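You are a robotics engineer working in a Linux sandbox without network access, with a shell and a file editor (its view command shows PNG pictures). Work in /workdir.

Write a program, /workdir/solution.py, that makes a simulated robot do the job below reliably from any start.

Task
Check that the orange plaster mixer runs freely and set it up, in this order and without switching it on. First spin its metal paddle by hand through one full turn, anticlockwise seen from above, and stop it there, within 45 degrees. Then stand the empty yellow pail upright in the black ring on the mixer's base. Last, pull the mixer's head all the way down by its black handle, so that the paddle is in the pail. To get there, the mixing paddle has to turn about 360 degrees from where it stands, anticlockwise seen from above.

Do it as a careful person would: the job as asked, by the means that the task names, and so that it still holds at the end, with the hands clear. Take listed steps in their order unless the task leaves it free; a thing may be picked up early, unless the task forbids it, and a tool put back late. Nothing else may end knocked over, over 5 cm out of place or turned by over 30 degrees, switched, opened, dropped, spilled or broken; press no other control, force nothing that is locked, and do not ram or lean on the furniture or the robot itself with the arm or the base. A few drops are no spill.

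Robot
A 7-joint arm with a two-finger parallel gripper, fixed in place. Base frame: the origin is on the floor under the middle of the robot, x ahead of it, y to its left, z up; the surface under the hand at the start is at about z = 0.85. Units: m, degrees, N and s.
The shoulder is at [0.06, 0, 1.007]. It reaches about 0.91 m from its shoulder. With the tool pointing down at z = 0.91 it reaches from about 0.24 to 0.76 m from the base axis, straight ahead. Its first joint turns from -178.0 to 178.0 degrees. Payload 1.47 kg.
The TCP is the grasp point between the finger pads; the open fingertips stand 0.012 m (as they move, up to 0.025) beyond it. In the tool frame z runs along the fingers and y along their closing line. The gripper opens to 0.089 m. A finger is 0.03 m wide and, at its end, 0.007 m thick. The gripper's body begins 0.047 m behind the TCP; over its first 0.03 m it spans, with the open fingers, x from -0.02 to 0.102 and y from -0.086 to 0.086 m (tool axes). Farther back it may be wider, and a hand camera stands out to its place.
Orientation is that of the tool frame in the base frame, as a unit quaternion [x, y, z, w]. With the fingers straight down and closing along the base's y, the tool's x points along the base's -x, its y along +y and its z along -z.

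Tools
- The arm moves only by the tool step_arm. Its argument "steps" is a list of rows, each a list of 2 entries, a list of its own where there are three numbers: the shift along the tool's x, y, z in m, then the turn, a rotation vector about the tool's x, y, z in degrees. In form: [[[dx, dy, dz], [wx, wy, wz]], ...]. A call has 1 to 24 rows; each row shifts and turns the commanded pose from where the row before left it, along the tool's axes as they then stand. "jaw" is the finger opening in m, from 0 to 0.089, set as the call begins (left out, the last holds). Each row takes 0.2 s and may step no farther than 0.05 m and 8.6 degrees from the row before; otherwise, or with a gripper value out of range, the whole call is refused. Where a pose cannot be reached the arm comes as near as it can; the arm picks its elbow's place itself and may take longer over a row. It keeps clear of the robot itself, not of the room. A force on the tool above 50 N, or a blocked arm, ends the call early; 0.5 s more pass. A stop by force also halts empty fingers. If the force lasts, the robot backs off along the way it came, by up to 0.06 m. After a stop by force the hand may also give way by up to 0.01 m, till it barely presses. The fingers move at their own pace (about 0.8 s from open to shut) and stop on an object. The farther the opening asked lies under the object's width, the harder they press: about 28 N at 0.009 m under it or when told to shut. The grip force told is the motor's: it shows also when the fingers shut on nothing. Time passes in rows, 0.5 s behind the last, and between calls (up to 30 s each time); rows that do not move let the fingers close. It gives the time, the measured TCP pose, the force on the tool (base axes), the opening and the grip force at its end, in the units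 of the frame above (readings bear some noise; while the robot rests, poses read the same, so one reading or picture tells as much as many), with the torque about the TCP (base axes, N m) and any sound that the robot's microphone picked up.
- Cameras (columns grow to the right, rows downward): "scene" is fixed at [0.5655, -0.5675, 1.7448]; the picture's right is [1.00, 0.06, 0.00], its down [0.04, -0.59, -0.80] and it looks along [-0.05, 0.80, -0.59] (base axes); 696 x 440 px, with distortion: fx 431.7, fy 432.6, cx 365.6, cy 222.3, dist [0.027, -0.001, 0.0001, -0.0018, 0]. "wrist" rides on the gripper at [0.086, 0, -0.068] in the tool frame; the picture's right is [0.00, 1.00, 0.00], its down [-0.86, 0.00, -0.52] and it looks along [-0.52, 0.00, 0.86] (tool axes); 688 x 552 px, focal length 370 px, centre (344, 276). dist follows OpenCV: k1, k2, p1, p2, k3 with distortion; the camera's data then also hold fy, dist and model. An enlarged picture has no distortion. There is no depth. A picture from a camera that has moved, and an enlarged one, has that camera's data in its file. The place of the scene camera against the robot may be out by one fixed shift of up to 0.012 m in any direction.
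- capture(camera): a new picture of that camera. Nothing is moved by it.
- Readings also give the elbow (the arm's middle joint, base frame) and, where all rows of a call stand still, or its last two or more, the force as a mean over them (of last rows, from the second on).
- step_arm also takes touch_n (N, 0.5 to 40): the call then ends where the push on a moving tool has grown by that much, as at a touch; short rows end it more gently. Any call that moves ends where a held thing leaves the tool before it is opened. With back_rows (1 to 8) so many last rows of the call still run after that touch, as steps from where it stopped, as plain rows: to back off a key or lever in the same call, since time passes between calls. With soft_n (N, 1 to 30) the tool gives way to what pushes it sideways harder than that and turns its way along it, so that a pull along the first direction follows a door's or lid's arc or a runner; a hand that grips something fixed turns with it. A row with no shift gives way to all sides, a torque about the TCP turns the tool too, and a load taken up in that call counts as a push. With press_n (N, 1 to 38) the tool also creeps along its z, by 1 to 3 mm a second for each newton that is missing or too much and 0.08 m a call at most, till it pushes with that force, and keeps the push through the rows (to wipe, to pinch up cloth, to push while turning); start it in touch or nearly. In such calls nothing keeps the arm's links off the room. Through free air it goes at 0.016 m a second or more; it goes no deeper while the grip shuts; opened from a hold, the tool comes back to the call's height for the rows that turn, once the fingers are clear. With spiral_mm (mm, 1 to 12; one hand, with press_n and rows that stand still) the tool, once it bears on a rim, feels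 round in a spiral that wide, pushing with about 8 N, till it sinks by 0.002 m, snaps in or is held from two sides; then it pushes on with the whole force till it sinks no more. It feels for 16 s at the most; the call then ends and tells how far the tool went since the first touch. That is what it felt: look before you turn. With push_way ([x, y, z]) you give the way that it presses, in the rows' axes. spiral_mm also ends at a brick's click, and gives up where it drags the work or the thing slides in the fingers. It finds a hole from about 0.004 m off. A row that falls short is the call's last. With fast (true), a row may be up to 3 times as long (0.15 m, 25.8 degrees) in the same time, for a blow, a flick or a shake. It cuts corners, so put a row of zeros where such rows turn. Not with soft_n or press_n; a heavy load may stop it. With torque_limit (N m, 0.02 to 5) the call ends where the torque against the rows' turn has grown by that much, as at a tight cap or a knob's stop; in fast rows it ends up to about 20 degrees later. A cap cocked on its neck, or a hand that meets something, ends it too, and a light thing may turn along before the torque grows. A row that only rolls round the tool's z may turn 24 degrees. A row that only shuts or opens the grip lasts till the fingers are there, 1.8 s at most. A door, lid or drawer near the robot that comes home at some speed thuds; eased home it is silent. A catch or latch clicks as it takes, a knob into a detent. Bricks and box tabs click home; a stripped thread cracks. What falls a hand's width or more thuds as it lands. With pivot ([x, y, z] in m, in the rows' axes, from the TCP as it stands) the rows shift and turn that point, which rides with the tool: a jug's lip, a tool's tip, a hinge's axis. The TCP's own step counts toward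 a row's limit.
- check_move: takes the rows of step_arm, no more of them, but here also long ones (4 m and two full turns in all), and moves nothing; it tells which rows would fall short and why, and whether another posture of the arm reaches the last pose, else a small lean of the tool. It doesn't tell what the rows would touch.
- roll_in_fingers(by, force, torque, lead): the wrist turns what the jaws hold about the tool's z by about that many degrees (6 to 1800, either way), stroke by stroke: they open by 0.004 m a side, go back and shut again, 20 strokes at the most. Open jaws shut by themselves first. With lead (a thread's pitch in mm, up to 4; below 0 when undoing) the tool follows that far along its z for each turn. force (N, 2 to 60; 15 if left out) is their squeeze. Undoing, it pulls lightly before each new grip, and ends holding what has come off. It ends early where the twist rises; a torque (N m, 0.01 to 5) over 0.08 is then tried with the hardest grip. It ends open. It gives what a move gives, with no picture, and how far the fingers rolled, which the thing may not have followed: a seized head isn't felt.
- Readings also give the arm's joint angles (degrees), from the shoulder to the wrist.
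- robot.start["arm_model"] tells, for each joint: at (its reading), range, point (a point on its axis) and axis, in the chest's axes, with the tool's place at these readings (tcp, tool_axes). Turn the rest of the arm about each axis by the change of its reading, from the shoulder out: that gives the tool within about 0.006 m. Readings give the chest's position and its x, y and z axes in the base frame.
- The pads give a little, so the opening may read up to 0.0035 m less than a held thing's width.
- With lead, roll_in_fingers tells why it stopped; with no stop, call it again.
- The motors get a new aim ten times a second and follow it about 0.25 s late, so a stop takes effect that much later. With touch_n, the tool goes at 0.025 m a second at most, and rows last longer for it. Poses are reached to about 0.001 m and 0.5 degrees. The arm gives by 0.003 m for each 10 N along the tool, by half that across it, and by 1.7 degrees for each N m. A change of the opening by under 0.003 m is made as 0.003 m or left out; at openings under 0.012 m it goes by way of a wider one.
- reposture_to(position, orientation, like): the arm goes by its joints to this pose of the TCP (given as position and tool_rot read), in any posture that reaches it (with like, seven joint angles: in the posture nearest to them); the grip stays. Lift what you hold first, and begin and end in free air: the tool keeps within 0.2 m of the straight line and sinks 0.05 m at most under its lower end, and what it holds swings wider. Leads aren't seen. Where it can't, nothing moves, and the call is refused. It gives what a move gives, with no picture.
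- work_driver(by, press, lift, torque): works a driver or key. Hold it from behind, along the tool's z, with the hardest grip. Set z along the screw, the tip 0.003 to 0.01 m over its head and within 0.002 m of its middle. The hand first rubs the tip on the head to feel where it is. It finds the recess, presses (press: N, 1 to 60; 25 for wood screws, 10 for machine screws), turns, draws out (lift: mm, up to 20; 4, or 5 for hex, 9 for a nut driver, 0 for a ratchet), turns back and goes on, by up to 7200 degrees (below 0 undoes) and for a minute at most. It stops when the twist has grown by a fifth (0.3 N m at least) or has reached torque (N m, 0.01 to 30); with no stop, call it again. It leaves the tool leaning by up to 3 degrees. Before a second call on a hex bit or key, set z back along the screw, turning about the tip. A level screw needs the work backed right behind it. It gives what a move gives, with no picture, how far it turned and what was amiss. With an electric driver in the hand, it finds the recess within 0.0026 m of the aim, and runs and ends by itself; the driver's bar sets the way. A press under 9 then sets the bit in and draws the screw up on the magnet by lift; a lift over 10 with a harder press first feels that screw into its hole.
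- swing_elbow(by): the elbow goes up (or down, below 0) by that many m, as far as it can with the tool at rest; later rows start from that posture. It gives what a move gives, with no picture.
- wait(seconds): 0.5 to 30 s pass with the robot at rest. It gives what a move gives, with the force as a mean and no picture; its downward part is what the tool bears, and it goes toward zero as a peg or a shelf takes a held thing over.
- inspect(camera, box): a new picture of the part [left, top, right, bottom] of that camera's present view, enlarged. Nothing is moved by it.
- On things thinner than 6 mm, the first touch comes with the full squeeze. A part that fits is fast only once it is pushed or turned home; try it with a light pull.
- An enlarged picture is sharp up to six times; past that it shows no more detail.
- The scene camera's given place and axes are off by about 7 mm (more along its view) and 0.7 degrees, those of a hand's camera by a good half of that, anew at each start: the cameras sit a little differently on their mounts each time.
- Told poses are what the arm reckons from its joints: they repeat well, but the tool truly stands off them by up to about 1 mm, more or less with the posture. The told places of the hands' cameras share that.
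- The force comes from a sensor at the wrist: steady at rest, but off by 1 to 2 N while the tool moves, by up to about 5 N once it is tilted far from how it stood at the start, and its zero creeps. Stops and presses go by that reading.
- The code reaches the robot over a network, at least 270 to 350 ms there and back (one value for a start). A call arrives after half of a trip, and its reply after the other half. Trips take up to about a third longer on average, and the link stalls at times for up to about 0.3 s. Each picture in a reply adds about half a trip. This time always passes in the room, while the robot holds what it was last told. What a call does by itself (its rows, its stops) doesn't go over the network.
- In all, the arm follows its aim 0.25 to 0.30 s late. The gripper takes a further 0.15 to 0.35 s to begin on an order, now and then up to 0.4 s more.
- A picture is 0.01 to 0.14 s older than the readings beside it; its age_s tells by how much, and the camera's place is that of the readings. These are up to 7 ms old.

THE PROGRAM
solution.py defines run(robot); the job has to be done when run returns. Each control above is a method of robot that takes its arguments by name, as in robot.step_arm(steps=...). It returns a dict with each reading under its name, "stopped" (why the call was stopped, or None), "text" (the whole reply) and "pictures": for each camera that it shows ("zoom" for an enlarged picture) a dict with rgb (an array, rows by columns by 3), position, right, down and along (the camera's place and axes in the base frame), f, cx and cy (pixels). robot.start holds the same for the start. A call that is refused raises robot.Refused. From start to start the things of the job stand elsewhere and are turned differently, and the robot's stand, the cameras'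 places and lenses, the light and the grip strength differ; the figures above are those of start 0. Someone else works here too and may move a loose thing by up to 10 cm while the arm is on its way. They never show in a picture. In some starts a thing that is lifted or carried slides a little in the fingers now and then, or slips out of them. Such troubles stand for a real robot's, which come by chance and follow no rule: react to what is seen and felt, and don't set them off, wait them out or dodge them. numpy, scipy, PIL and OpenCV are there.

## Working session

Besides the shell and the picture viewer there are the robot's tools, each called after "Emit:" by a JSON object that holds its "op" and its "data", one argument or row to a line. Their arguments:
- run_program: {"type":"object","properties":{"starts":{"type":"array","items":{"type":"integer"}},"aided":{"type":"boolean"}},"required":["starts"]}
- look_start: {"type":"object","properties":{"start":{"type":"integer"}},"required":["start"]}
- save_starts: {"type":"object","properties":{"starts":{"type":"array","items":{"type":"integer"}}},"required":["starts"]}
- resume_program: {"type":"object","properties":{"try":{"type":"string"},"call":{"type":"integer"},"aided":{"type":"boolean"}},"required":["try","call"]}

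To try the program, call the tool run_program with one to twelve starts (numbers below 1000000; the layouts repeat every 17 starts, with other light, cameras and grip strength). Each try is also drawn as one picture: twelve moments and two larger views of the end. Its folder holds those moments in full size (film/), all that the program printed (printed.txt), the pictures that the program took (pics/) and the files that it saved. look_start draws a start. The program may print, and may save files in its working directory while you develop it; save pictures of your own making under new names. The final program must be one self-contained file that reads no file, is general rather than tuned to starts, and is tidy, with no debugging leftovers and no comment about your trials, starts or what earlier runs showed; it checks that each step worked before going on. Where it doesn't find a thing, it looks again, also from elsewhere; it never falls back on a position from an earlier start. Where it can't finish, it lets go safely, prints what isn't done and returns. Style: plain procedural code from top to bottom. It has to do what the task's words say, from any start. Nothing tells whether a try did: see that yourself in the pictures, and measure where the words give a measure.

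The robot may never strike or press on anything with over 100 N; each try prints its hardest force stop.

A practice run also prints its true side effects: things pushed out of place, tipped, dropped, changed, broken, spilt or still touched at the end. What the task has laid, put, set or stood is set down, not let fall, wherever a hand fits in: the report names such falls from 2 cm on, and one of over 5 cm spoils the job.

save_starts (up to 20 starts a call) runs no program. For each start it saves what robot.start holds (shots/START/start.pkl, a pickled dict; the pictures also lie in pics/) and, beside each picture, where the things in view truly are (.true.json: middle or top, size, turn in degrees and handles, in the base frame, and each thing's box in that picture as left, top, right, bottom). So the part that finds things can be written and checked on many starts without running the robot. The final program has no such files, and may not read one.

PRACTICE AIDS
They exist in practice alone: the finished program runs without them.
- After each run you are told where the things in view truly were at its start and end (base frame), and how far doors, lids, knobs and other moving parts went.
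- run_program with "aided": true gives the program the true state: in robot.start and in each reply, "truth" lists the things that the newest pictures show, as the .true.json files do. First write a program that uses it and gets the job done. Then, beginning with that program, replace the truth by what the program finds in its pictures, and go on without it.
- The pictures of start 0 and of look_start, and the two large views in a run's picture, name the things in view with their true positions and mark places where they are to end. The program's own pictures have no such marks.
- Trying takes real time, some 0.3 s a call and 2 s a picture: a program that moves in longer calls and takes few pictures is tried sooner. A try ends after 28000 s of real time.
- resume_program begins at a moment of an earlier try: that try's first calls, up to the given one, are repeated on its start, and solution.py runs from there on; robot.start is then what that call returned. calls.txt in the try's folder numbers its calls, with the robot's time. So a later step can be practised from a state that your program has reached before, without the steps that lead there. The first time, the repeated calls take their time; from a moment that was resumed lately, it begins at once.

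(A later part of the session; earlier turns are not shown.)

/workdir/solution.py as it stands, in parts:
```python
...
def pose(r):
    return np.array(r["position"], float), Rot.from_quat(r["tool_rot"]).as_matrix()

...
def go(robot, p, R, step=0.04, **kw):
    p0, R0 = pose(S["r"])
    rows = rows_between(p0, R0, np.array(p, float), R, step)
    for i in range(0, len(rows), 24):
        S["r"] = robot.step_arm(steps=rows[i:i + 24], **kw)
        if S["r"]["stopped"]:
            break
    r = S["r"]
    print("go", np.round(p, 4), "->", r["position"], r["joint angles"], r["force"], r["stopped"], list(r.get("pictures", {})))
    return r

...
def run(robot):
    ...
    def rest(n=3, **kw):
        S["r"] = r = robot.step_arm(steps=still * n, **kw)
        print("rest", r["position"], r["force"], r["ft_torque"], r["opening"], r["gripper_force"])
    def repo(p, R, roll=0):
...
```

View /workdir/pics/a.png

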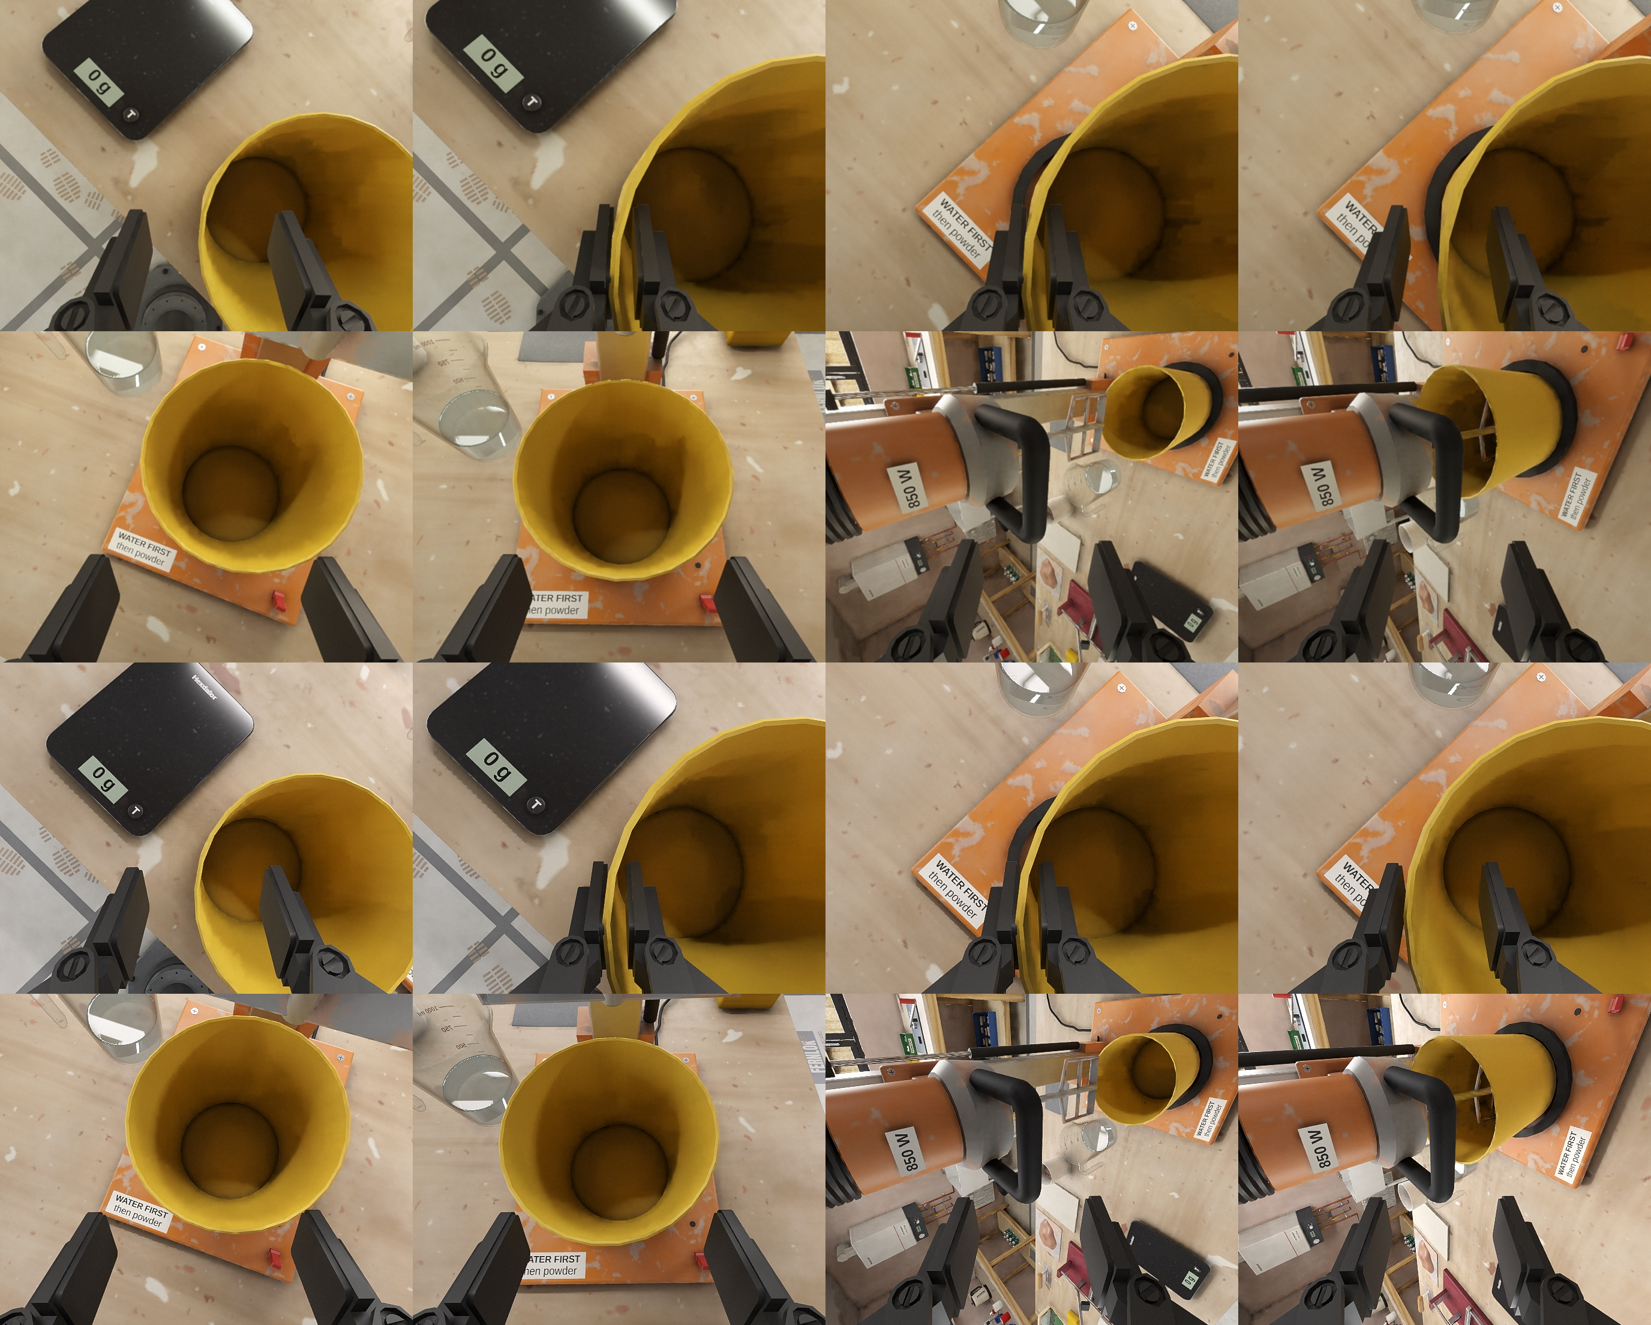

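```bash
cd /workdir; cp solution.py dev/aided_proto.py; cat > dev/main.py <<'EOF'
"""Check and set up the plaster mixer: spin its paddle, stand the pail in its ring, lower its head.

Places on the mixer are given as (u, v, h) from the middle of the ring on top of the base:
u towards the column, v to the left, h up. Lengths are in metres and angles in degrees.
A pose is (position, rotation matrix) of the tool; a pail is (middle of its foot, its axis).
"""
import cv2
import numpy as np
from scipy.ndimage import map_coordinates
from scipy.optimize import least_squares
from scipy.spatial.transform import Rotation

BENCH_Z = 0.85
BASE_FRONT, BASE_BACK, BASE_SIDE, BASE_HEIGHT = -0.137, 0.225, 0.14, 0.02
RING_INNER, RING_OUTER, RING_HEIGHT = 0.0755, 0.0895, 0.0115
PAIL_RIM, PAIL_FOOT, PAIL_FLOOR, PAIL_HEIGHT = 0.0823, 0.0707, 0.0661, 0.15
PAIL_SLOPE = (PAIL_RIM - PAIL_FOOT) / PAIL_HEIGHT
HANDLE_U, HANDLE_TOP, HANDLE_BOTTOM = -0.111, 0.475, 0.235
# Edges of one wing of the paddle, from end to end, as (along the wing, across it, h).
WING_EDGES = np.array(
    [[(0.048, side, 0.25), (0.048, side, 0.318)] for side in (-0.0025, 0.0025)]
    + [[(0.047, 0, 0.3195 + rise), (0.008, 0, 0.328 + rise)] for rise in (-0.002, 0.002)]
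    + [[(0.043, side, h), (0.008, side, h)]
       for side, h in ((-0.003, 0.297), (0.003, 0.282), (0.003, 0.2615), (-0.003, 0.249), (0, 0.2465))])

JAW_OPEN = 0.089
CARRY_H = 0.023
UP = np.array([0.0, 0.0, 1.0])
SPOKES = np.array([(np.cos(a), np.sin(a), 0) for a in np.radians(np.arange(0, 360, 3))])
TANGENTS = np.cross(UP, SPOKES)
STEP_EDGE = np.array([-1.0, 0, 0, 0, 0, 0, 1])
DARK_LINE = np.r_[0.5, np.zeros(7), -1, np.zeros(7), 0.5]


# ---------------------------------------------------------------- moving

def about_z(angle):
    """Rotation matrix (or matrices) about the vertical."""
    return Rotation.from_rotvec(np.multiply.outer(angle, UP), degrees=True).as_matrix()


def angle_between(first, second):
    return np.degrees(Rotation.from_matrix(first.T @ second).magnitude())


def tool_pose(job):
    reading = job["reading"]
    return np.array(reading["position"], float), Rotation.from_quat(reading["tool_rot"]).as_matrix()


def place(job, u, v, h):
    return job["ring"] + about_z(job["yaw"]) @ (u, v, h)


def on_mixer(job, point):
    return about_z(-job["yaw"]) @ (point - job["ring"])


def aim(job, heading, pitch, roll=0):
    """Fingers turned left of the mixer's u by heading and down by pitch; at roll 0 the camera is on top."""
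    level = np.array([[0.0, 0, 1], [0, -1, 0], [1, 0, 0]])
    pointed = Rotation.from_euler("ZY", [job["yaw"] + heading, pitch], degrees=True).as_matrix()
    return pointed @ level @ about_z(roll)


def pose_at(job, u, v, h, heading, pitch, roll=0):
    return place(job, u, v, h), aim(job, heading, pitch, roll)


def shifted(pose, shift):
    return pose[0] + shift, pose[1]


def backed_off(pose, distance):
    return shifted(pose, -distance * pose[1][:, 2])


def arrived(job, pose):
    position, rotation = tool_pose(job)
    return np.linalg.norm(position - pose[0]) < 0.008 and angle_between(rotation, pose[1]) < 4


def move(job, poses, step=0.04, **options):
    """Go straight from pose to pose, ending at any stop. Tell whether the last pose was reached."""
    position, rotation = tool_pose(job)
    rows = []
    for goal, goal_rotation in poses:
        shift = goal - position
        turn = Rotation.from_matrix(rotation.T @ goal_rotation).as_rotvec(degrees=True)
        count = int(max(np.linalg.norm(shift) / step, np.linalg.norm(turn) / 8)) + 1
        for i in range(count):
            axes = rotation @ Rotation.from_rotvec(turn * i / count, degrees=True).as_matrix()
            rows.append([(axes.T @ shift / count).tolist(), (turn / count).tolist()])
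        position, rotation = goal, goal_rotation
    for first in range(0, len(rows), 24):
        job["reading"] = job["robot"].step_arm(steps=rows[first:first + 24], **options)
        if job["reading"]["stopped"]:
            return False
    return arrived(job, poses[-1])


def reach(job, poses, **options):
    """Like move, for a way that has to be free."""
    if not move(job, poses, **options):
        raise RuntimeError("the arm did not get through: " + (job["reading"]["stopped"] or "out of reach"))


def swing_to(job, pose, roll=0):
    """Go to a pose through free air, ending with the elbow up and the wrist untwisted."""
    position, rotation = pose
    wrist = position - 0.25 * rotation[:, 2]
    bearing = np.degrees(np.arctan2(wrist[1], wrist[0] - 0.06))
    pitch = np.degrees(np.arcsin(-rotation[2, 2]))
    try:
        job["reading"] = job["robot"].reposture_to(
            position=position.tolist(), orientation=Rotation.from_matrix(rotation).as_quat().tolist(),
            like=[float(bearing), -20, 0, 120, 0, float(pitch - 25), roll])
    except job["robot"].Refused:
        reach(job, [pose])
    if not arrived(job, pose):
        reach(job, [pose])


def set_jaw(job, opening):
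    still = [[0, 0, 0], [0, 0, 0]]
    job["robot"].step_arm(steps=[still], jaw=opening)
    job["reading"] = job["robot"].step_arm(steps=[still] * 2)


def holding(job):
    return job["reading"]["opening"] > 0.004 and job["reading"]["gripper_force"] > 5


def let_go(job):
    """Lower whatever is held until it is borne, then open the fingers."""
    if holding(job):
        move(job, [shifted(tool_pose(job), -0.055 * UP)], step=0.004, touch_n=5)
    set_jaw(job, 0.04)


# ---------------------------------------------------------------- pictures

def mounted(picture, mount):
    """A picture with its camera's place and axes corrected by a shift and a turn in its own axes."""
    axes = np.column_stack([picture["right"], picture["down"], picture["along"]])
    return dict(picture, eye=picture["position"] + axes @ mount[:3],
                axes=axes @ Rotation.from_rotvec(mount[3:]).as_matrix())


def look(job, camera="wrist"):
    picture = job["robot"].capture(camera=camera)["pictures"][camera]
    return mounted(picture, job["mount"] if camera == "wrist" else np.zeros(6))


def colours(view, blur=0.8):
    return np.moveaxis(cv2.GaussianBlur(view["rgb"].astype(np.float32), (0, 0), blur), -1, 0)


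def project(view, points):
    local = (points - view["eye"]) @ view["axes"]
    x, y = np.moveaxis(local[..., :2] / np.maximum(local[..., 2:], 0.01), -1, 0)
    if "dist" in view:
        k1, k2, p1, p2, k3 = view["dist"]
        r2 = np.minimum(x * x + y * y, 2.0)
        gain = 1 + r2 * (k1 + r2 * (k2 + r2 * k3))
        x, y = (x * gain + 2 * p1 * x * y + p2 * (r2 + 2 * x * x),
                y * gain + 2 * p2 * x * y + p1 * (r2 + 2 * y * y))
    return np.stack([view["f"] * x + view["cx"], view.get("fy", view["f"]) * y + view["cy"]], -1)


def sample(image, pixels):
    """The image's values at these pixels; not a number outside it."""
    return map_coordinates(image, [pixels[..., 1], pixels[..., 0]], order=1, cval=np.nan)


def project_edges(view, points, tangents):
    """Pixels of points on edges, and the unit normals of those edges in the picture."""
    pixels = project(view, points)
    along = project(view, points + 1e-3 * tangents) - pixels
    along /= np.linalg.norm(along, axis=-1, keepdims=True) + 1e-12
    return pixels, np.stack([-along[..., 1], along[..., 0]], -1)


def snap(image, pixels, normals, span, kernel, least):
    """Slide each pixel along its normal to the best match of the kernel; tell which ones found one."""
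    half = len(kernel) // 2
    steps = np.arange(-2 * span - half - 1, 2 * span + half + 2) / 2
    profile = sample(image, pixels[:, None] + steps[:, None] * normals[:, None])
    match = np.lib.stride_tricks.sliding_window_view(np.nan_to_num(profile), len(kernel), axis=1) @ kernel
    best = match[:, 1:-1].argmax(1) + 1
    before, peak, after = (match[np.arange(len(pixels)), best + i] for i in (-1, 0, 1))
    fraction = np.clip((after - before) / np.maximum(2 * peak - before - after, 1e-6), -1, 1)
    found = (peak > least) & (peak >= before) & (peak >= after) & np.isfinite(profile).all(1)
    return pixels + (steps[best + half] + fraction / 4)[:, None] * normals, found


# ---------------------------------------------------------------- finding the mixer

def spot_ring(view):
    """The place where a dark ring on orange shows best, and the share of it that shows."""
    red, green, _ = colours(view)
    cell = 0.003
    x, y = np.meshgrid(np.arange(-0.5, 1.0, cell), np.arange(-1.0, 1.0, cell))
    ground = np.stack([x, y, np.full_like(x, BENCH_Z + BASE_HEIGHT)], -1)
    pixels = project(view, ground + RING_HEIGHT / 2 * UP)
    red, green = np.nan_to_num(sample(red, pixels)), np.nan_to_num(sample(green, pixels))
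    orange = np.clip(((red - green) / (red + green + 10) - 0.08) / 0.05, 0, 1)
    shares = []
    for spoke in SPOKES[::5]:
        inside, on, outside = (tuple(-np.round(radius * spoke[1::-1] / cell).astype(int)) for radius in
                               (RING_INNER - 0.018, (RING_INNER + RING_OUTER) / 2, RING_OUTER + 0.018))
        lit = np.minimum(np.roll(red, inside, (0, 1)), np.roll(red, outside, (0, 1)))
        dark = np.clip(1.5 - 1.5 * np.roll(red, on, (0, 1)) / (lit + 1), 0, 1)
        shares.append(dark * np.roll(orange, inside, (0, 1)) * np.roll(orange, outside, (0, 1)))
    share = cv2.GaussianBlur(np.mean(shares, 0), (0, 0), 1)
    return ground[np.unravel_index(share.argmax(), share.shape)], share.max()


def spot_mixer(view):
    """The ring's place, the heading of the orange base round it, and how sure that is."""
    ring, share = spot_ring(view)
    red, green, _ = colours(view)
    redness = (red - green) / (red + green + 10)
    level = np.median(np.nan_to_num(sample(redness, project(view, ring + 0.04 * SPOKES))))
    orange = np.clip((redness / max(level, 0.05) - 0.5) / 0.35, 0, 1)
    lengthwise, crosswise = np.linspace(-0.12, 0.21, 20), np.linspace(-0.12, 0.12, 16)
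    border = np.array([((u, side * BASE_SIDE, 0), (0, side, 0)) for u in lengthwise for side in (-1, 1)]
                      + [((u, v, 0), (np.sign(u), 0, 0)) for u in (BASE_FRONT, BASE_BACK) for v in crosswise])
    long_end = np.array([(u, v, 0) for u in (0.18, 0.2) for v in crosswise])
    yaws = np.arange(-180, 180, 0.5)
    turns = about_z(yaws).transpose(0, 2, 1)
    edge, outward = ring + border[:, 0] @ turns, border[:, 1] @ turns
    edge[..., 2] -= BASE_HEIGHT * (((view["eye"] - edge) * outward).sum(-1) > 0)
    fit = np.nan_to_num(sample(orange, project(view, ring + long_end @ turns)), nan=0.5).mean(1) / 2
    for gap in (0.004, 0.008, 0.014):
        inside, outside = (sample(orange, project(view, edge + way * gap * outward)) for way in (-1, 1))
        fit += np.nan_to_num(inside - outside).mean(1) / 3
    yaw = yaws[fit.argmax()]
    lead = fit.max() - fit[abs((yaws - yaw + 180) % 360 - 180) > 30].max()
    return ring, yaw, lead if share > 0.5 else 0.0


def ring_outline(view, ring):
    """Points and tangents of the ring's outer and inner outline, as the camera sees them."""
    facing = SPOKES @ (view["eye"] - ring)
    outer = ring + RING_OUTER * SPOKES + RING_HEIGHT * np.outer(facing < RING_OUTER, UP)
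    inner = ring + RING_INNER * SPOKES + RING_HEIGHT * np.outer(facing > RING_INNER, UP)
    return np.vstack([outer, inner]), np.vstack([TANGENTS, -TANGENTS])


def calibrate(job, views):
    """Fit the ring's place and the wrist camera's mount to views of the ring from several sides."""
    spotted = [(view, *spot_ring(view)) for view in views]
    spotted = [(view, colours(view)[0], ring) for view, ring, share in spotted if share > 0.4]
    if len(spotted) < 3:
        raise RuntimeError("the ring is not seen from enough sides")
    guess = np.r_[job["ring"], np.zeros(6)]
    spread = np.r_[0.05, 0.05, 0.003, [0.005] * 3, [0.007] * 3]
    state = guess
    for round_, span in enumerate((8, 6, 4, 3, 2)):
        edges = []
        for view, red, ring in spotted:
            seen = mounted(view, state[3:]) if round_ else view
            pixels, normals = project_edges(seen, *ring_outline(seen, state[:3] if round_ else ring))
            edges.append((view, normals, *snap(red, pixels, normals, span, STEP_EDGE, 15)))

        def misfit(trial):
            gaps = []
            for view, normals, pixels, found in edges:
                seen = mounted(view, trial[3:])
                gaps.append(((project(seen, ring_outline(seen, trial[:3])[0]) - pixels) * normals).sum(1)[found])
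            return np.concatenate(gaps + [1.2 * (trial - guess) / spread])

        result = least_squares(misfit, state, loss="soft_l1", x_scale=0.005)
        state = result.x
    if np.median(abs(result.fun)) > 1.5:
        raise RuntimeError("the views of the ring do not agree")
    job["ring"], job["mount"] = state[:3], state[3:]


def search_mixer(job):
    """Find the mixer roughly, turning the hand from side to side if neither camera shows it."""
    position, rotation = tool_pose(job)
    views = [mounted(picture, np.zeros(6)) for picture in job["robot"].start["pictures"].values()]
    for bearing in (0, 40, 80, 40, 0, -40, -80, None):
        job["ring"], job["yaw"], lead = max(map(spot_mixer, views), key=lambda found: found[2])
        if lead > 0.12:
            return views
        if bearing is not None:
            reach(job, [(about_z(bearing) @ (0.28, 0, position[2]), about_z(bearing) @ rotation)])
            views = [look(job), look(job, "scene")]
    raise RuntimeError("the mixer is not to be seen")


def survey_mixer(job):
    """Find the mixer, bring the hand round to its front and measure the ring's place closely."""
    search_mixer(job)
    views = [mounted(job["robot"].start["pictures"]["wrist"], np.zeros(6))]
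    position, rotation = tool_pose(job)
    u, v, h = on_mixer(job, position)
    reach(job, [(place(job, min(u, -0.33), v, h), rotation)])
    for back, heading in ((0.21, 0), (0.24, 20), (0.24, -20)):
        swing_to(job, pose_at(job, -back, 0, 0.25, heading, 45))
        views.append(look(job))
        ring, yaw, lead = spot_mixer(views[-1])
        if lead > 0.12:
            job["ring"], job["yaw"] = ring, yaw
            break
    else:
        raise RuntimeError("the mixer is not where it seemed to be")
    for way in ([(-0.12, 0.07, 0.18, -30, 42)],
                [(-0.14, 0, 0.18, 15, 48), (-0.095, 0.03, 0.17, 45, 55)],
                [(-0.14, -0.05, 0.2, 45, 40), (-0.115, -0.115, 0.285, 48, 5)]):
        reach(job, [pose_at(job, *point) for point in way])
        views.append(look(job))
    calibrate(job, views)


# ---------------------------------------------------------------- the paddle

def paddle_evidence(job, view, wings):
    """For each wing angle, how well the picture's edges run along those of the paddle."""
    slopes = np.array([cv2.Sobel(c, cv2.CV_32F, 1, 0) + 1j * cv2.Sobel(c, cv2.CV_32F, 0, 1)
                       for c in colours(view)]) / 8
    grain = (slopes ** 2).sum(0) / ((abs(slopes) ** 2).sum(0) + 40)
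    edges = np.vstack([WING_EDGES, WING_EDGES * (-1, 1, 1)])
    runs = np.tile(edges[:, 1] - edges[:, 0], (14, 1))
    points = np.linspace(edges[:, 0], edges[:, 1], 14).reshape(-1, 3)
    turns = about_z(job["yaw"] + 180 + wings).transpose(0, 2, 1)
    pixels, normals = project_edges(view, job["ring"] + points @ turns, runs @ turns)
    shaft, across = project_edges(view, job["ring"] + points * UP, UP)
    clear_of_shaft = abs(((pixels - shaft) * across).sum(-1)) > 13
    wanted = clear_of_shaft * (normals[..., 0] - 1j * normals[..., 1]) ** 2
    return np.max([np.nan_to_num((sample(grain, pixels + (x, y)) * wanted).real).mean(1)
                   for x in (-2, 0, 2) for y in (-2, 0, 2)], 0)


def paddle_lookout(job, heading):
    return backed_off(pose_at(job, 0, 0, 0.285 - 0.011, heading, 5), 0.13)


def wing_angle(job):
    """The wings' angle from the mixer's front, anticlockwise and modulo 180, as seen from two sides."""
    wings = np.arange(360.0)
    evidence = []
    for heading in (48, 18, 62, 33):
        reach(job, [paddle_lookout(job, heading)])
        evidence.append(paddle_evidence(job, look(job), wings))
        fit = np.mean(evidence, 0)
        wing = wings[fit.argmax()]
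        lead = fit.max() - fit[abs((wings - wing + 90) % 180 - 90) > 20].max()
        if len(evidence) > 1 and lead > 0.04:
            return wing % 180
    raise RuntimeError("the paddle is not to be made out")


def push_wing(job, wing, end):
    """Reach in behind a wing with the shut fingers and push it round to the end angle."""
    def fingertip(u, v, angle):
        return backed_off(pose_at(job, u, v, 0.29, 10 + 18 * np.clip(angle / 140, 0, 1), 5), 0.02)

    angles = np.linspace(wing - 38, end - 16, int((end - wing + 22) / 10) + 2)
    u, v, _ = about_z(angles[0]) @ (-0.044, 0, 0)
    reach(job, [fingertip(-0.085, v, angles[0])])
    arc = [fingertip(*(about_z(angle) @ (-0.038, 0, 0))[:2], angle) for angle in angles[1:]]
    move(job, [fingertip(u, v, angles[0])] + arc, touch_n=10)
    aside = about_z(job["yaw"]) @ (0, -0.004, 0)
    reach(job, [shifted(backed_off(tool_pose(job), 0.02), aside), backed_off(tool_pose(job), 0.06)])


def spin_paddle(job):
    """Push the paddle through one turn in strokes, measuring what each stroke did."""
    set_jaw(job, 0.0)
    wing, turned, stalls = wing_angle(job), 0.0, 0
    while turned < 350:
        wing = (wing + 40) % 180 - 40
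        push_wing(job, wing, min(wing + 360 - turned, wing + 95, 156))
        gain = (wing_angle(job) - wing + 40) % 180 - 40
        wing, turned = wing + gain, turned + gain
        stalls += gain < 4
        if stalls > 2:
            raise RuntimeError(f"the paddle does not run freely beyond {turned:.0f} degrees")
    if turned > 400:
        raise RuntimeError(f"the paddle ran on to {turned:.0f} degrees")
    print(f"The paddle has turned {turned:.0f} degrees.")
    reach(job, [backed_off(paddle_lookout(job, 48), 0.03)])
    reach(job, [pose_at(job, -0.19, -0.04, 0.25, 40, 45)], jaw=0.06)


# ---------------------------------------------------------------- the pail

def yellowness(view):
    red, green, blue = colours(view, 1.0) + 10
    return np.log(green * green / red / blue)


def lean(pail):
    return np.degrees(np.arccos(min(pail[1][2], 1.0)))


def spot_pail(view, around, span, cell, heights):
    """The foot of the upright pail whose outline best bounds something yellow, and the share that does."""
    yellow, spokes = yellowness(view), SPOKES[::3]
    steps = np.arange(-span, span, cell)
    feet = np.stack(np.meshgrid(around[0] + steps, around[1] + steps, heights), -1).reshape(-1, 1, 3)
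    eye = view["eye"] - feet
    wall_shows = (eye * spokes).sum(-1) > PAIL_FOOT + PAIL_SLOPE * eye[..., 2]
    edge = feet + np.where(wall_shows[..., None], PAIL_FOOT * spokes, PAIL_RIM * spokes + PAIL_HEIGHT * UP)
    inside, outside = (sample(yellow, project(view, edge + way * cell * spokes)) for way in (-1, 1))
    share = np.nan_to_num((inside - outside) / 0.3).clip(-1, 1).mean(1)
    return feet[share.argmax(), 0], share.max()


def pail_outline(view, state):
    """Points and tangents of the pail's outline and of its floor's edge, and which are in sight."""
    turn = Rotation.from_rotvec([state[3], state[4], 0]).as_matrix()
    eye = (view["eye"] - state[:3]) @ turn
    wall_shows = SPOKES @ eye > PAIL_RIM + PAIL_SLOPE * eye[2]
    outline = np.where(wall_shows[:, None], PAIL_FOOT * SPOKES - (PAIL_HEIGHT - 0.003) * UP, PAIL_RIM * SPOKES)
    floor = PAIL_FLOOR * SPOKES - (PAIL_HEIGHT - 0.004) * UP
    at_rim = floor + (eye - floor) * floor[0, 2] / (floor[0, 2] - eye[2])
    in_sight = np.r_[np.ones(len(SPOKES), bool), np.linalg.norm(at_rim, axis=1) < PAIL_RIM - 0.006]
    return state[:3] + np.vstack([outline, floor]) @ turn.T, np.vstack([-TANGENTS, TANGENTS]) @ turn.T, in_sight


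def fit_pail(view, pail):
    """The pail that fits the picture best near a guess, or None if too little of it is borne out."""
    red, green, blue = colours(view, 1.0)
    yellow, light = 2 * green - red - blue, 100 * np.log(cv2.GaussianBlur(red + green, (0, 0), 1.0) + 10)
    count = len(SPOKES)
    spread = np.array([0.02, 0.02, 0.02, 0.15, 0.15])
    best, best_support = None, 0
    for tip in [np.zeros(3), *(0.1 * SPOKES[::20])]:
        guess = np.r_[pail[0] + PAIL_HEIGHT * pail[1], (np.cross(UP, pail[1]) + tip)[:2]]
        state = guess
        for span in (24, 12, 6, 3, 3):
            points, tangents, in_sight = pail_outline(view, state)
            pixels, normals = project_edges(view, points, tangents)
            outline = snap(yellow, pixels[:count], normals[:count], span, STEP_EDGE, 15)
            floor = snap(light, pixels[count:], normals[count:], min(span, 12), DARK_LINE, 6)
            pixels, found = np.vstack([outline[0], floor[0]]), np.r_[outline[1], floor[1]] & in_sight

            def gaps(trial):
                return ((project(view, pail_outline(view, trial)[0]) - pixels) * normals).sum(1)

            state = least_squares(lambda trial: np.r_[gaps(trial)[found], (trial - guess) / spread], state,
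                                  loss="cauchy", f_scale=0.3 * span, x_scale=spread, ftol=1e-4).x
        close = found & (abs(gaps(state)) < 2)
        if close[:count].sum() >= 25 and close[count:].sum() >= 25 and close.sum() > best_support:
            axis = Rotation.from_rotvec([state[3], state[4], 0]).apply(UP)
            best, best_support = (state[:3] - PAIL_HEIGHT * axis, axis), close.sum()
    return best


def see_pail(job, around):
    """The pail as the wrist camera shows it near a place, or None."""
    view = look(job)
    foot, share = spot_pail(view, around, 0.15, 0.006, job["ring"][2] + np.arange(-BASE_HEIGHT, 0.011, 0.01))
    return fit_pail(view, (foot, UP)) if share > 0.25 else None


def inspect_pail(job, foot):
    """Look into the pail: from straight above, or at a slant where the paddle is in the way."""
    u, v, _ = on_mixer(job, foot)
    if np.hypot(u, v) > 0.2:
        lookout = pose_at(job, u - 0.04, v - 0.04, 0.23, 40, 58)
    else:
        lookout = pose_at(job, min(u, 0) - 0.11, v, 0.205, 10, 42)
    reach(job, [lookout], jaw=0.06)
    return see_pail(job, foot)


def search_pail(job):
    """Find the pail with the scene camera, else with the wrist camera from several places."""
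    for lookout in (None, (-0.2, 0.06, 0.25, 55, 40), (-0.21, 0, 0.25, 0, 45), (-0.2, -0.06, 0.25, -50, 40), None):
        if lookout:
            reach(job, [pose_at(job, *lookout)])
        view = look(job, "wrist" if lookout else "scene")
        foot, share = spot_pail(view, job["ring"], 0.6, 0.01, job["ring"][2] - np.array([BASE_HEIGHT, 0]))
        pail = inspect_pail(job, foot) if share > 0.55 else None
        if pail:
            return pail
    raise RuntimeError("the pail is not to be seen standing anywhere")


def rim_grip(job, pail):
    """The pose that pinches the pail's wall at the front left, with the hand slanted to pass under the paddle."""
    foot, axis = pail
    outward = np.cross(axis, about_z(job["yaw"] + 45)[:, 0])
    outward /= np.linalg.norm(outward)
    ahead = np.cross(outward, axis)
    wall = (axis + 0.09 * outward) / np.hypot(1, 0.09)
    cos, sin = np.cos(np.radians(55)), np.sin(np.radians(55))
    z, x = cos * ahead - sin * wall, sin * ahead + cos * wall
    return foot + PAIL_HEIGHT * axis + 0.081 * outward - 0.017 * wall, np.column_stack([x, np.cross(z, x), z])


def held_pail(job, pail, before):
    """Where the pail sits in the hand now, given where it was at an earlier pose; None if it is gone."""
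    if not holding(job):
        return None
    position, rotation = tool_pose(job)
    turn = rotation @ before[1].T
    return fit_pail(look(job), (position + turn @ (pail[0] - before[0]), turn @ pail[1]))


def grip_pail(job, pail):
    """Hover over the rim until the pail is seen where the hand aims, then pinch it."""
    for _ in range(4):
        reach(job, [shifted(rim_grip(job, pail), 0.055 * UP)])
        aimed_at, pail = pail[0], see_pail(job, pail[0])
        if pail is None:
            return None
        if np.linalg.norm(pail[0] - aimed_at) < 0.012:
            grip = rim_grip(job, pail)
            if not move(job, [shifted(grip, 0.04 * UP), grip], touch_n=5):
                return None
            set_jaw(job, 0.0)
            return held_pail(job, pail, tool_pose(job))
    return None


def carry(job, pail, foot, **options):
    """Bring the held pail upright to a place and see how it sits then; None if the hold has failed."""
    before = tool_pose(job)
    right = Rotation.from_rotvec(np.cross(pail[1], UP)).as_matrix()
    goal = foot + right @ (before[0] - pail[0]), right @ before[1]
    proper = rim_grip(job, (foot, UP))
    if np.linalg.norm(goal[0] - proper[0]) > 0.015 or angle_between(goal[1], proper[1]) > 12:
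        return None
    move(job, [goal], **{"step": 0.02, **options})
    return held_pail(job, pail, before)


def seated(job, pail, slack=0.0):
    u, v, h = on_mixer(job, pail[0])
    return np.hypot(u, v) < 0.007 and h < 0.004 + slack and lean(pail) < 2.8


def bring_to_ring(job, pail):
    """Carry the held pail low over the bench and lower it into the ring, trying beside if it catches."""
    u, v, _ = on_mixer(job, pail[0])
    way = [(u, v)] + ([(min(u, -0.07), 0.2)] if v > 0.2 else []) + [(0, 0)]
    for u, v in way:
        pail = pail and carry(job, pail, place(job, u, v, CARRY_H))
    for nudge in [np.zeros(3), *(0.003 * SPOKES[[0, 60, 20, 80, 40, 100]])]:
        pail = pail and carry(job, pail, job["ring"] + nudge + (RING_HEIGHT + 0.006) * UP)
        pail = pail and carry(job, pail, job["ring"] + nudge - 0.008 * UP, step=0.004, touch_n=5)
        if pail is None:
            return False
        if seated(job, pail, 0.0025):
            return True
    return False


def place_pail(job):
    """Take the pail and stand it in the ring, afresh from wherever it stands if that went wrong."""
    pail = search_pail(job)
    for _ in range(8):
        held = grip_pail(job, pail)
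        if held and bring_to_ring(job, held):
            set_jaw(job, 0.04)
        else:
            let_go(job)
        position, rotation = tool_pose(job)
        reach(job, [(np.r_[position[:2], max(position[2], job["ring"][2] + 0.19)], rotation)])
        pail = inspect_pail(job, position + about_z(job["yaw"]) @ (0.057, -0.057, 0)) or search_pail(job)
        if seated(job, pail):
            print("The pail stands in the ring.")
            return
    raise RuntimeError("the pail would not go into the ring")


# ---------------------------------------------------------------- the head

def handle_height(job, near):
    """The height at which the wrist camera shows the handle's black bar, or None."""
    view = look(job)
    light = np.log(colours(view, 1.5).sum(0) + 30)
    heights = near + np.arange(-0.04, 0.04, 0.001)
    bars = np.array([[place(job, HANDLE_U, v, h) for v in np.linspace(-0.03, 0.03, 9)] for h in heights])
    across = np.cross(about_z(job["yaw"])[:, 1], bars - view["eye"])
    across /= np.linalg.norm(across, axis=-1, keepdims=True)
    shades = [sample(light, project(view, bars + offset * across)) for offset in (-0.015, -0.007, 0.007, 0.015)]
    contrast = np.nan_to_num(shades[0] - shades[1] - shades[2] + shades[3]).mean(1)
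    if contrast.max() < 0.4:
        return None
    return np.median(heights[contrast > 0.7 * contrast.max()])


def lower_head(job):
    """Grip the handle, pull it down to its stop, let go and see that it stays there."""
    def on_handle(h):
        return pose_at(job, HANDLE_U, 0, h, 0, 38, 90)

    reach(job, [pose_at(job, -0.23, 0, 0.27, 0, 45)], jaw=0.055)
    swing_to(job, pose_at(job, -0.25, 0, 0.46, 0, 38, 90), 90)
    height = HANDLE_TOP
    for _ in range(3):
        for distance in (0.09, 0.11, 0.07):
            reach(job, [backed_off(on_handle(height), distance)])
            seen = handle_height(job, height)
            if seen is not None:
                break
        else:
            raise RuntimeError("the handle is not to be seen")
        if height < HANDLE_BOTTOM + 0.004 and seen < HANDLE_BOTTOM + 0.01:
            print("The head is all the way down.")
            return
        if move(job, [backed_off(on_handle(seen), 0.05), on_handle(seen)], touch_n=8):
            set_jaw(job, 0.0)
        if holding(job):
            move(job, [on_handle(min(seen, HANDLE_BOTTOM + 0.02))], step=0.012)
            for push in (12, 20, 30):
                move(job, [on_handle(HANDLE_BOTTOM - 0.02)], step=0.004, touch_n=push)
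                if on_mixer(job, tool_pose(job)[0])[2] < HANDLE_BOTTOM + 0.004:
                    break
        set_jaw(job, 0.055)
        height = on_mixer(job, tool_pose(job)[0])[2]
    raise RuntimeError("the head does not go all the way down")


def run(robot):
    job = {"robot": robot, "reading": robot.start, "mount": np.zeros(6)}
    to_do = ["spinning the paddle", "standing the pail in the ring", "pulling the head down"]
    try:
        survey_mixer(job)
        for step in (spin_paddle, place_pail, lower_head):
            step(job)
            to_do.pop(0)
    except (RuntimeError, robot.Refused) as reason:
        let_go(job)
        move(job, [backed_off(tool_pose(job), 0.08)], touch_n=8)
        print(f"Not done: {', '.join(to_do)} ({reason}).")
EOF
cat > dev/tail.py <<'EOF'


# ---- development logging
import pickle as _pickle, sys as _sys
_run, _look, _move, _swing, _jaw = run, look, move, swing_to, set_jaw
_LOG = []
_OUT = []
def _p(*a):
    _OUT.append(" ".join(str(x) for x in a))
def _caller():
    f = _sys._getframe(2); names = []
    while f and len(names) < 4:
        if f.f_code.co_name not in ("reach", "run"): names.append(f.f_code.co_name)
        f = f.f_back
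    return "<".join(names[:2])
def look(job, camera="wrist"):
    r = job["robot"].capture(camera=camera)
    view = mounted(r["pictures"][camera], job["mount"] if camera == "wrist" else np.zeros(6))
    _LOG.append(dict(label=_caller(), pic=r["pictures"][camera], r=job["reading"], truth=r.get("truth"), ring=job.get("ring"), yaw=job.get("yaw"), mount=job["mount"]))
    job["truth"] = r.get("truth"); _G["job"] = job
    return view
_G = {}
def _t(name):
    return next((t for t in (_G["job"].get("truth") or []) if t["name"] == name), None)
def _state(job, what, ok):
    r = job["reading"]
    _p("  ", what, r["time_s"], ok, np.round(on_mixer(job, tool_pose(job)[0]), 4), np.round(r["joint angles"]).astype(int).tolist(), r["force"], r["opening"], r["gripper_force"], r["stopped"] or "", [l for l in r["text"].split("\n") if "reach" in l or "sound" in l] or "")
def move(job, poses, step=0.04, **o):
    ok = _move(job, poses, step, **o); _state(job, "move " + _caller(), ok); return ok
def swing_to(job, pose, roll=0):
    _swing(job, pose, roll); _state(job, "swing", "")
def set_jaw(job, opening):
    _jaw(job, opening); _state(job, "jaw", opening)
_fit, _wing, _handle, _cal, _spot = fit_pail, wing_angle, handle_height, calibrate, spot_pail
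def fit_pail(view, pail):
    out = _fit(view, pail); t = _t("mixing pail"); _LOG[-1]["guess"] = pail; _LOG[-1]["pail"] = out
    if out: _p("PAIL", _LOG[-1]["label"], np.round(on_mixer(_G["job"], out[0]) * 1e3, 1), "lean %.1f" % lean(out), t and ("err", np.round((out[0] + 0.075 * out[1] - t["centre"]) * 1e3, 1), t["tilt"]))
    else: _p("PAIL none", _LOG[-1]["label"], t and (t["centre"], t["tilt"]))
    return out
def spot_pail(*a):
    out = _spot(*a); _p("SPOT", np.round(on_mixer(_G["job"], out[0]), 3), round(out[1], 2)); return out
def wing_angle(job):
    w = _wing(job); t = _t("mixing paddle"); _p("WING", w, t and (t["now"] + 90) % 180); return w
def handle_height(job, near):
    h = _handle(job, near); _p("HANDLE", h); return h
def calibrate(job, views):
    _cal(job, views); t = _t("mixer base"); _p("CAL", job["ring"].round(4), job["yaw"], t and ((job["ring"] - t["top"]) * 1e3).round(1), (job["mount"] * 1e3).round(1))
def run(robot):
    _LOG.append(dict(label="start", pic=robot.start["pictures"]["wrist"], scene=robot.start["pictures"]["scene"], truth=robot.start.get("truth")))
    try:
        _run(robot)
    finally:
        _pickle.dump(_LOG, open("log.pkl", "wb")); open("trace.txt", "w").write("\n".join(_OUT) + "\n")
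EOF
cat dev/main.py dev/tail.py > solution.py; python3 -c "import solution"; df -h /workdir | tail -1
```

```text
/dev/vda        252G  1.9G   80G   3% /
```

Emit:
{"op": "run_program", "data": {
  "starts": [0,4,11],
  "aided": true
}}

```text
start 0: the program ran to its end; ended at 240 s after 147 calls; force stops 0; side effects: none; picture: runs/009_start0/film.png
truly, at the start (base frame, m): mixing paddle middle [0.72, 0.05, 1.192], turned to 0.0 degrees (shut 0.0, open 360.0); mixing pail middle [0.526, 0.333, 0.925], turned -44.0 degrees; mixer base top [0.72, 0.05, 0.87], turned -90.0 degrees; mixer head middle [0.74, 0.05, 1.38], slid to 0.24 (shut 0.0, open 0.24); mixer switch middle [0.605, -0.055, 0.881], turned to -0.0 degrees (shut 0.0, open 50.0)
truly, at the end (base frame, m): mixing paddle middle [0.72, 0.05, 0.952], turned to 363.4 degrees (shut 0.0, open 360.0); mixing pail middle [0.722, 0.049, 0.945], turned -27.0 degrees; mixer head middle [0.74, 0.05, 1.14], slid to 0.0 (shut 0.0, open 0.24); mixer switch middle [0.605, -0.055, 0.881], turned to -0.0 degrees (shut 0.0, open 50.0)
truly, parts that move: mixing paddle turns from 0 (shut) to 360 (open) degrees: 0 at the start, 0 to 363.4 on the way, 363.4 at the end; mixer head slides from 0 (shut) to 240 (open) mm: 240 at the start, 0 to 240 on the way, 0 at the end; mixer switch turns from 0 (shut) to 50 (open) degrees: -0 at the start, -0 to -0 on the way, -0 at the end; kitchen scale tare button slides from 0 (shut) to 2 (open) mm: -0 at the start, -0 to -0 on the way, -0 at the end
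The paddle has turned 364 degrees.
The pail stands in the ring.
The head is all the way down.

start 4: the program ran to its end; ended at 145 s after 83 calls; force stops 0; side effects: none; picture: runs/009_start4/film.png
truly, at the start (base frame, m): mixing paddle middle [0.403, 0.474, 1.192], turned to 0.0 degrees (shut 0.0, open 360.0); mixing pail middle [0.098, 0.538, 0.925], turned -103.0 degrees; mixer base top [0.403, 0.474, 0.87], turned -45.0 degrees; mixer head middle [0.417, 0.488, 1.38], slid to 0.24 (shut 0.0, open 0.24)
truly, at the end (base frame, m): mixing paddle middle [0.403, 0.474, 1.192], turned to 361.1 degrees (shut 0.0, open 360.0); mixing pail middle [0.144, 0.488, 0.936], turned -86.0 degrees; mixer base top [0.403, 0.474, 0.87], turned -45.0 degrees; mixer head middle [0.417, 0.488, 1.38], slid to 0.24 (shut 0.0, open 0.24); kitchen scale tare button middle [-0.093, 0.65, 0.869], slid to -0.0 (shut 0.0, open 0.002); measuring jug middle [0.262, 0.728, 0.922], turned 155.0 degrees; kitchen scale middle [-0.071, 0.75, 0.859], turned -45.0 degrees; mixer switch middle [0.396, 0.318, 0.881], turned to -0.0 degrees (shut 0.0, open 50.0)
truly, parts that move: mixing paddle turns from 0 (shut) to 360 (open) degrees: 0 at the start, 0 to 361.1 on the way, 361.1 at the end; mixer head slides from 0 (shut) to 240 (open) mm: 240 at the start, 240 to 240 on the way, 240 at the end; mixer switch turns from 0 (shut) to 50 (open) degrees: -0 at the start, -0 to -0 on the way, -0 at the end; kitchen scale tare button slides from 0 (shut) to 2 (open) mm: -0 at the start, -0 to -0 on the way, -0 at the end
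The paddle has turned 361 degrees.
Not done: standing the pail in the ring, pulling the head down (the arm did not get through: out of reach).

start 11: the program ran to its end; ended at 160 s after 91 calls; force stops 0; side effects: none; picture: runs/009_start11/film.png
truly, at the start (base frame, m): mixing paddle middle [0.62, 0.0, 1.192], turned to 0.0 degrees (shut 0.0, open 360.0); mixing pail middle [0.502, 0.25, 0.925], turned -122.0 degrees; mixer base top [0.62, 0.0, 0.87], turned -90.0 degrees; mixer head middle [0.64, 0.0, 1.38], slid to 0.24 (shut 0.0, open 0.24); mixer switch middle [0.505, -0.105, 0.881], turned to -0.0 degrees (shut 0.0, open 50.0)
truly, at the end (base frame, m): mixing paddle middle [0.62, 0.0, 0.952], turned to 362.9 degrees (shut 0.0, open 360.0); mixing pail middle [0.621, 0.001, 0.945], turned -120.0 degrees; mixer head middle [0.64, 0.0, 1.14], slid to 0.0 (shut 0.0, open 0.24); mixer switch middle [0.505, -0.105, 0.881], turned to -0.0 degrees (shut 0.0, open 50.0)
truly, parts that move: mixing paddle turns from 0 (shut) to 360 (open) degrees: 0 at the start, 0 to 362.9 on the way, 362.9 at the end; mixer head slides from 0 (shut) to 240 (open) mm: 240 at the start, 0 to 240 on the way, 0 at the end; mixer switch turns from 0 (shut) to 50 (open) degrees: -0 at the start, -0 to -0 on the way, -0 at the end; kitchen scale tare button slides from 0 (shut) to 2 (open) mm: -0 at the start, -0 to -0 on the way, -0 at the end
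The paddle has turned 363 degrees.
The pail stands in the ring.
The head is all the way down.
```

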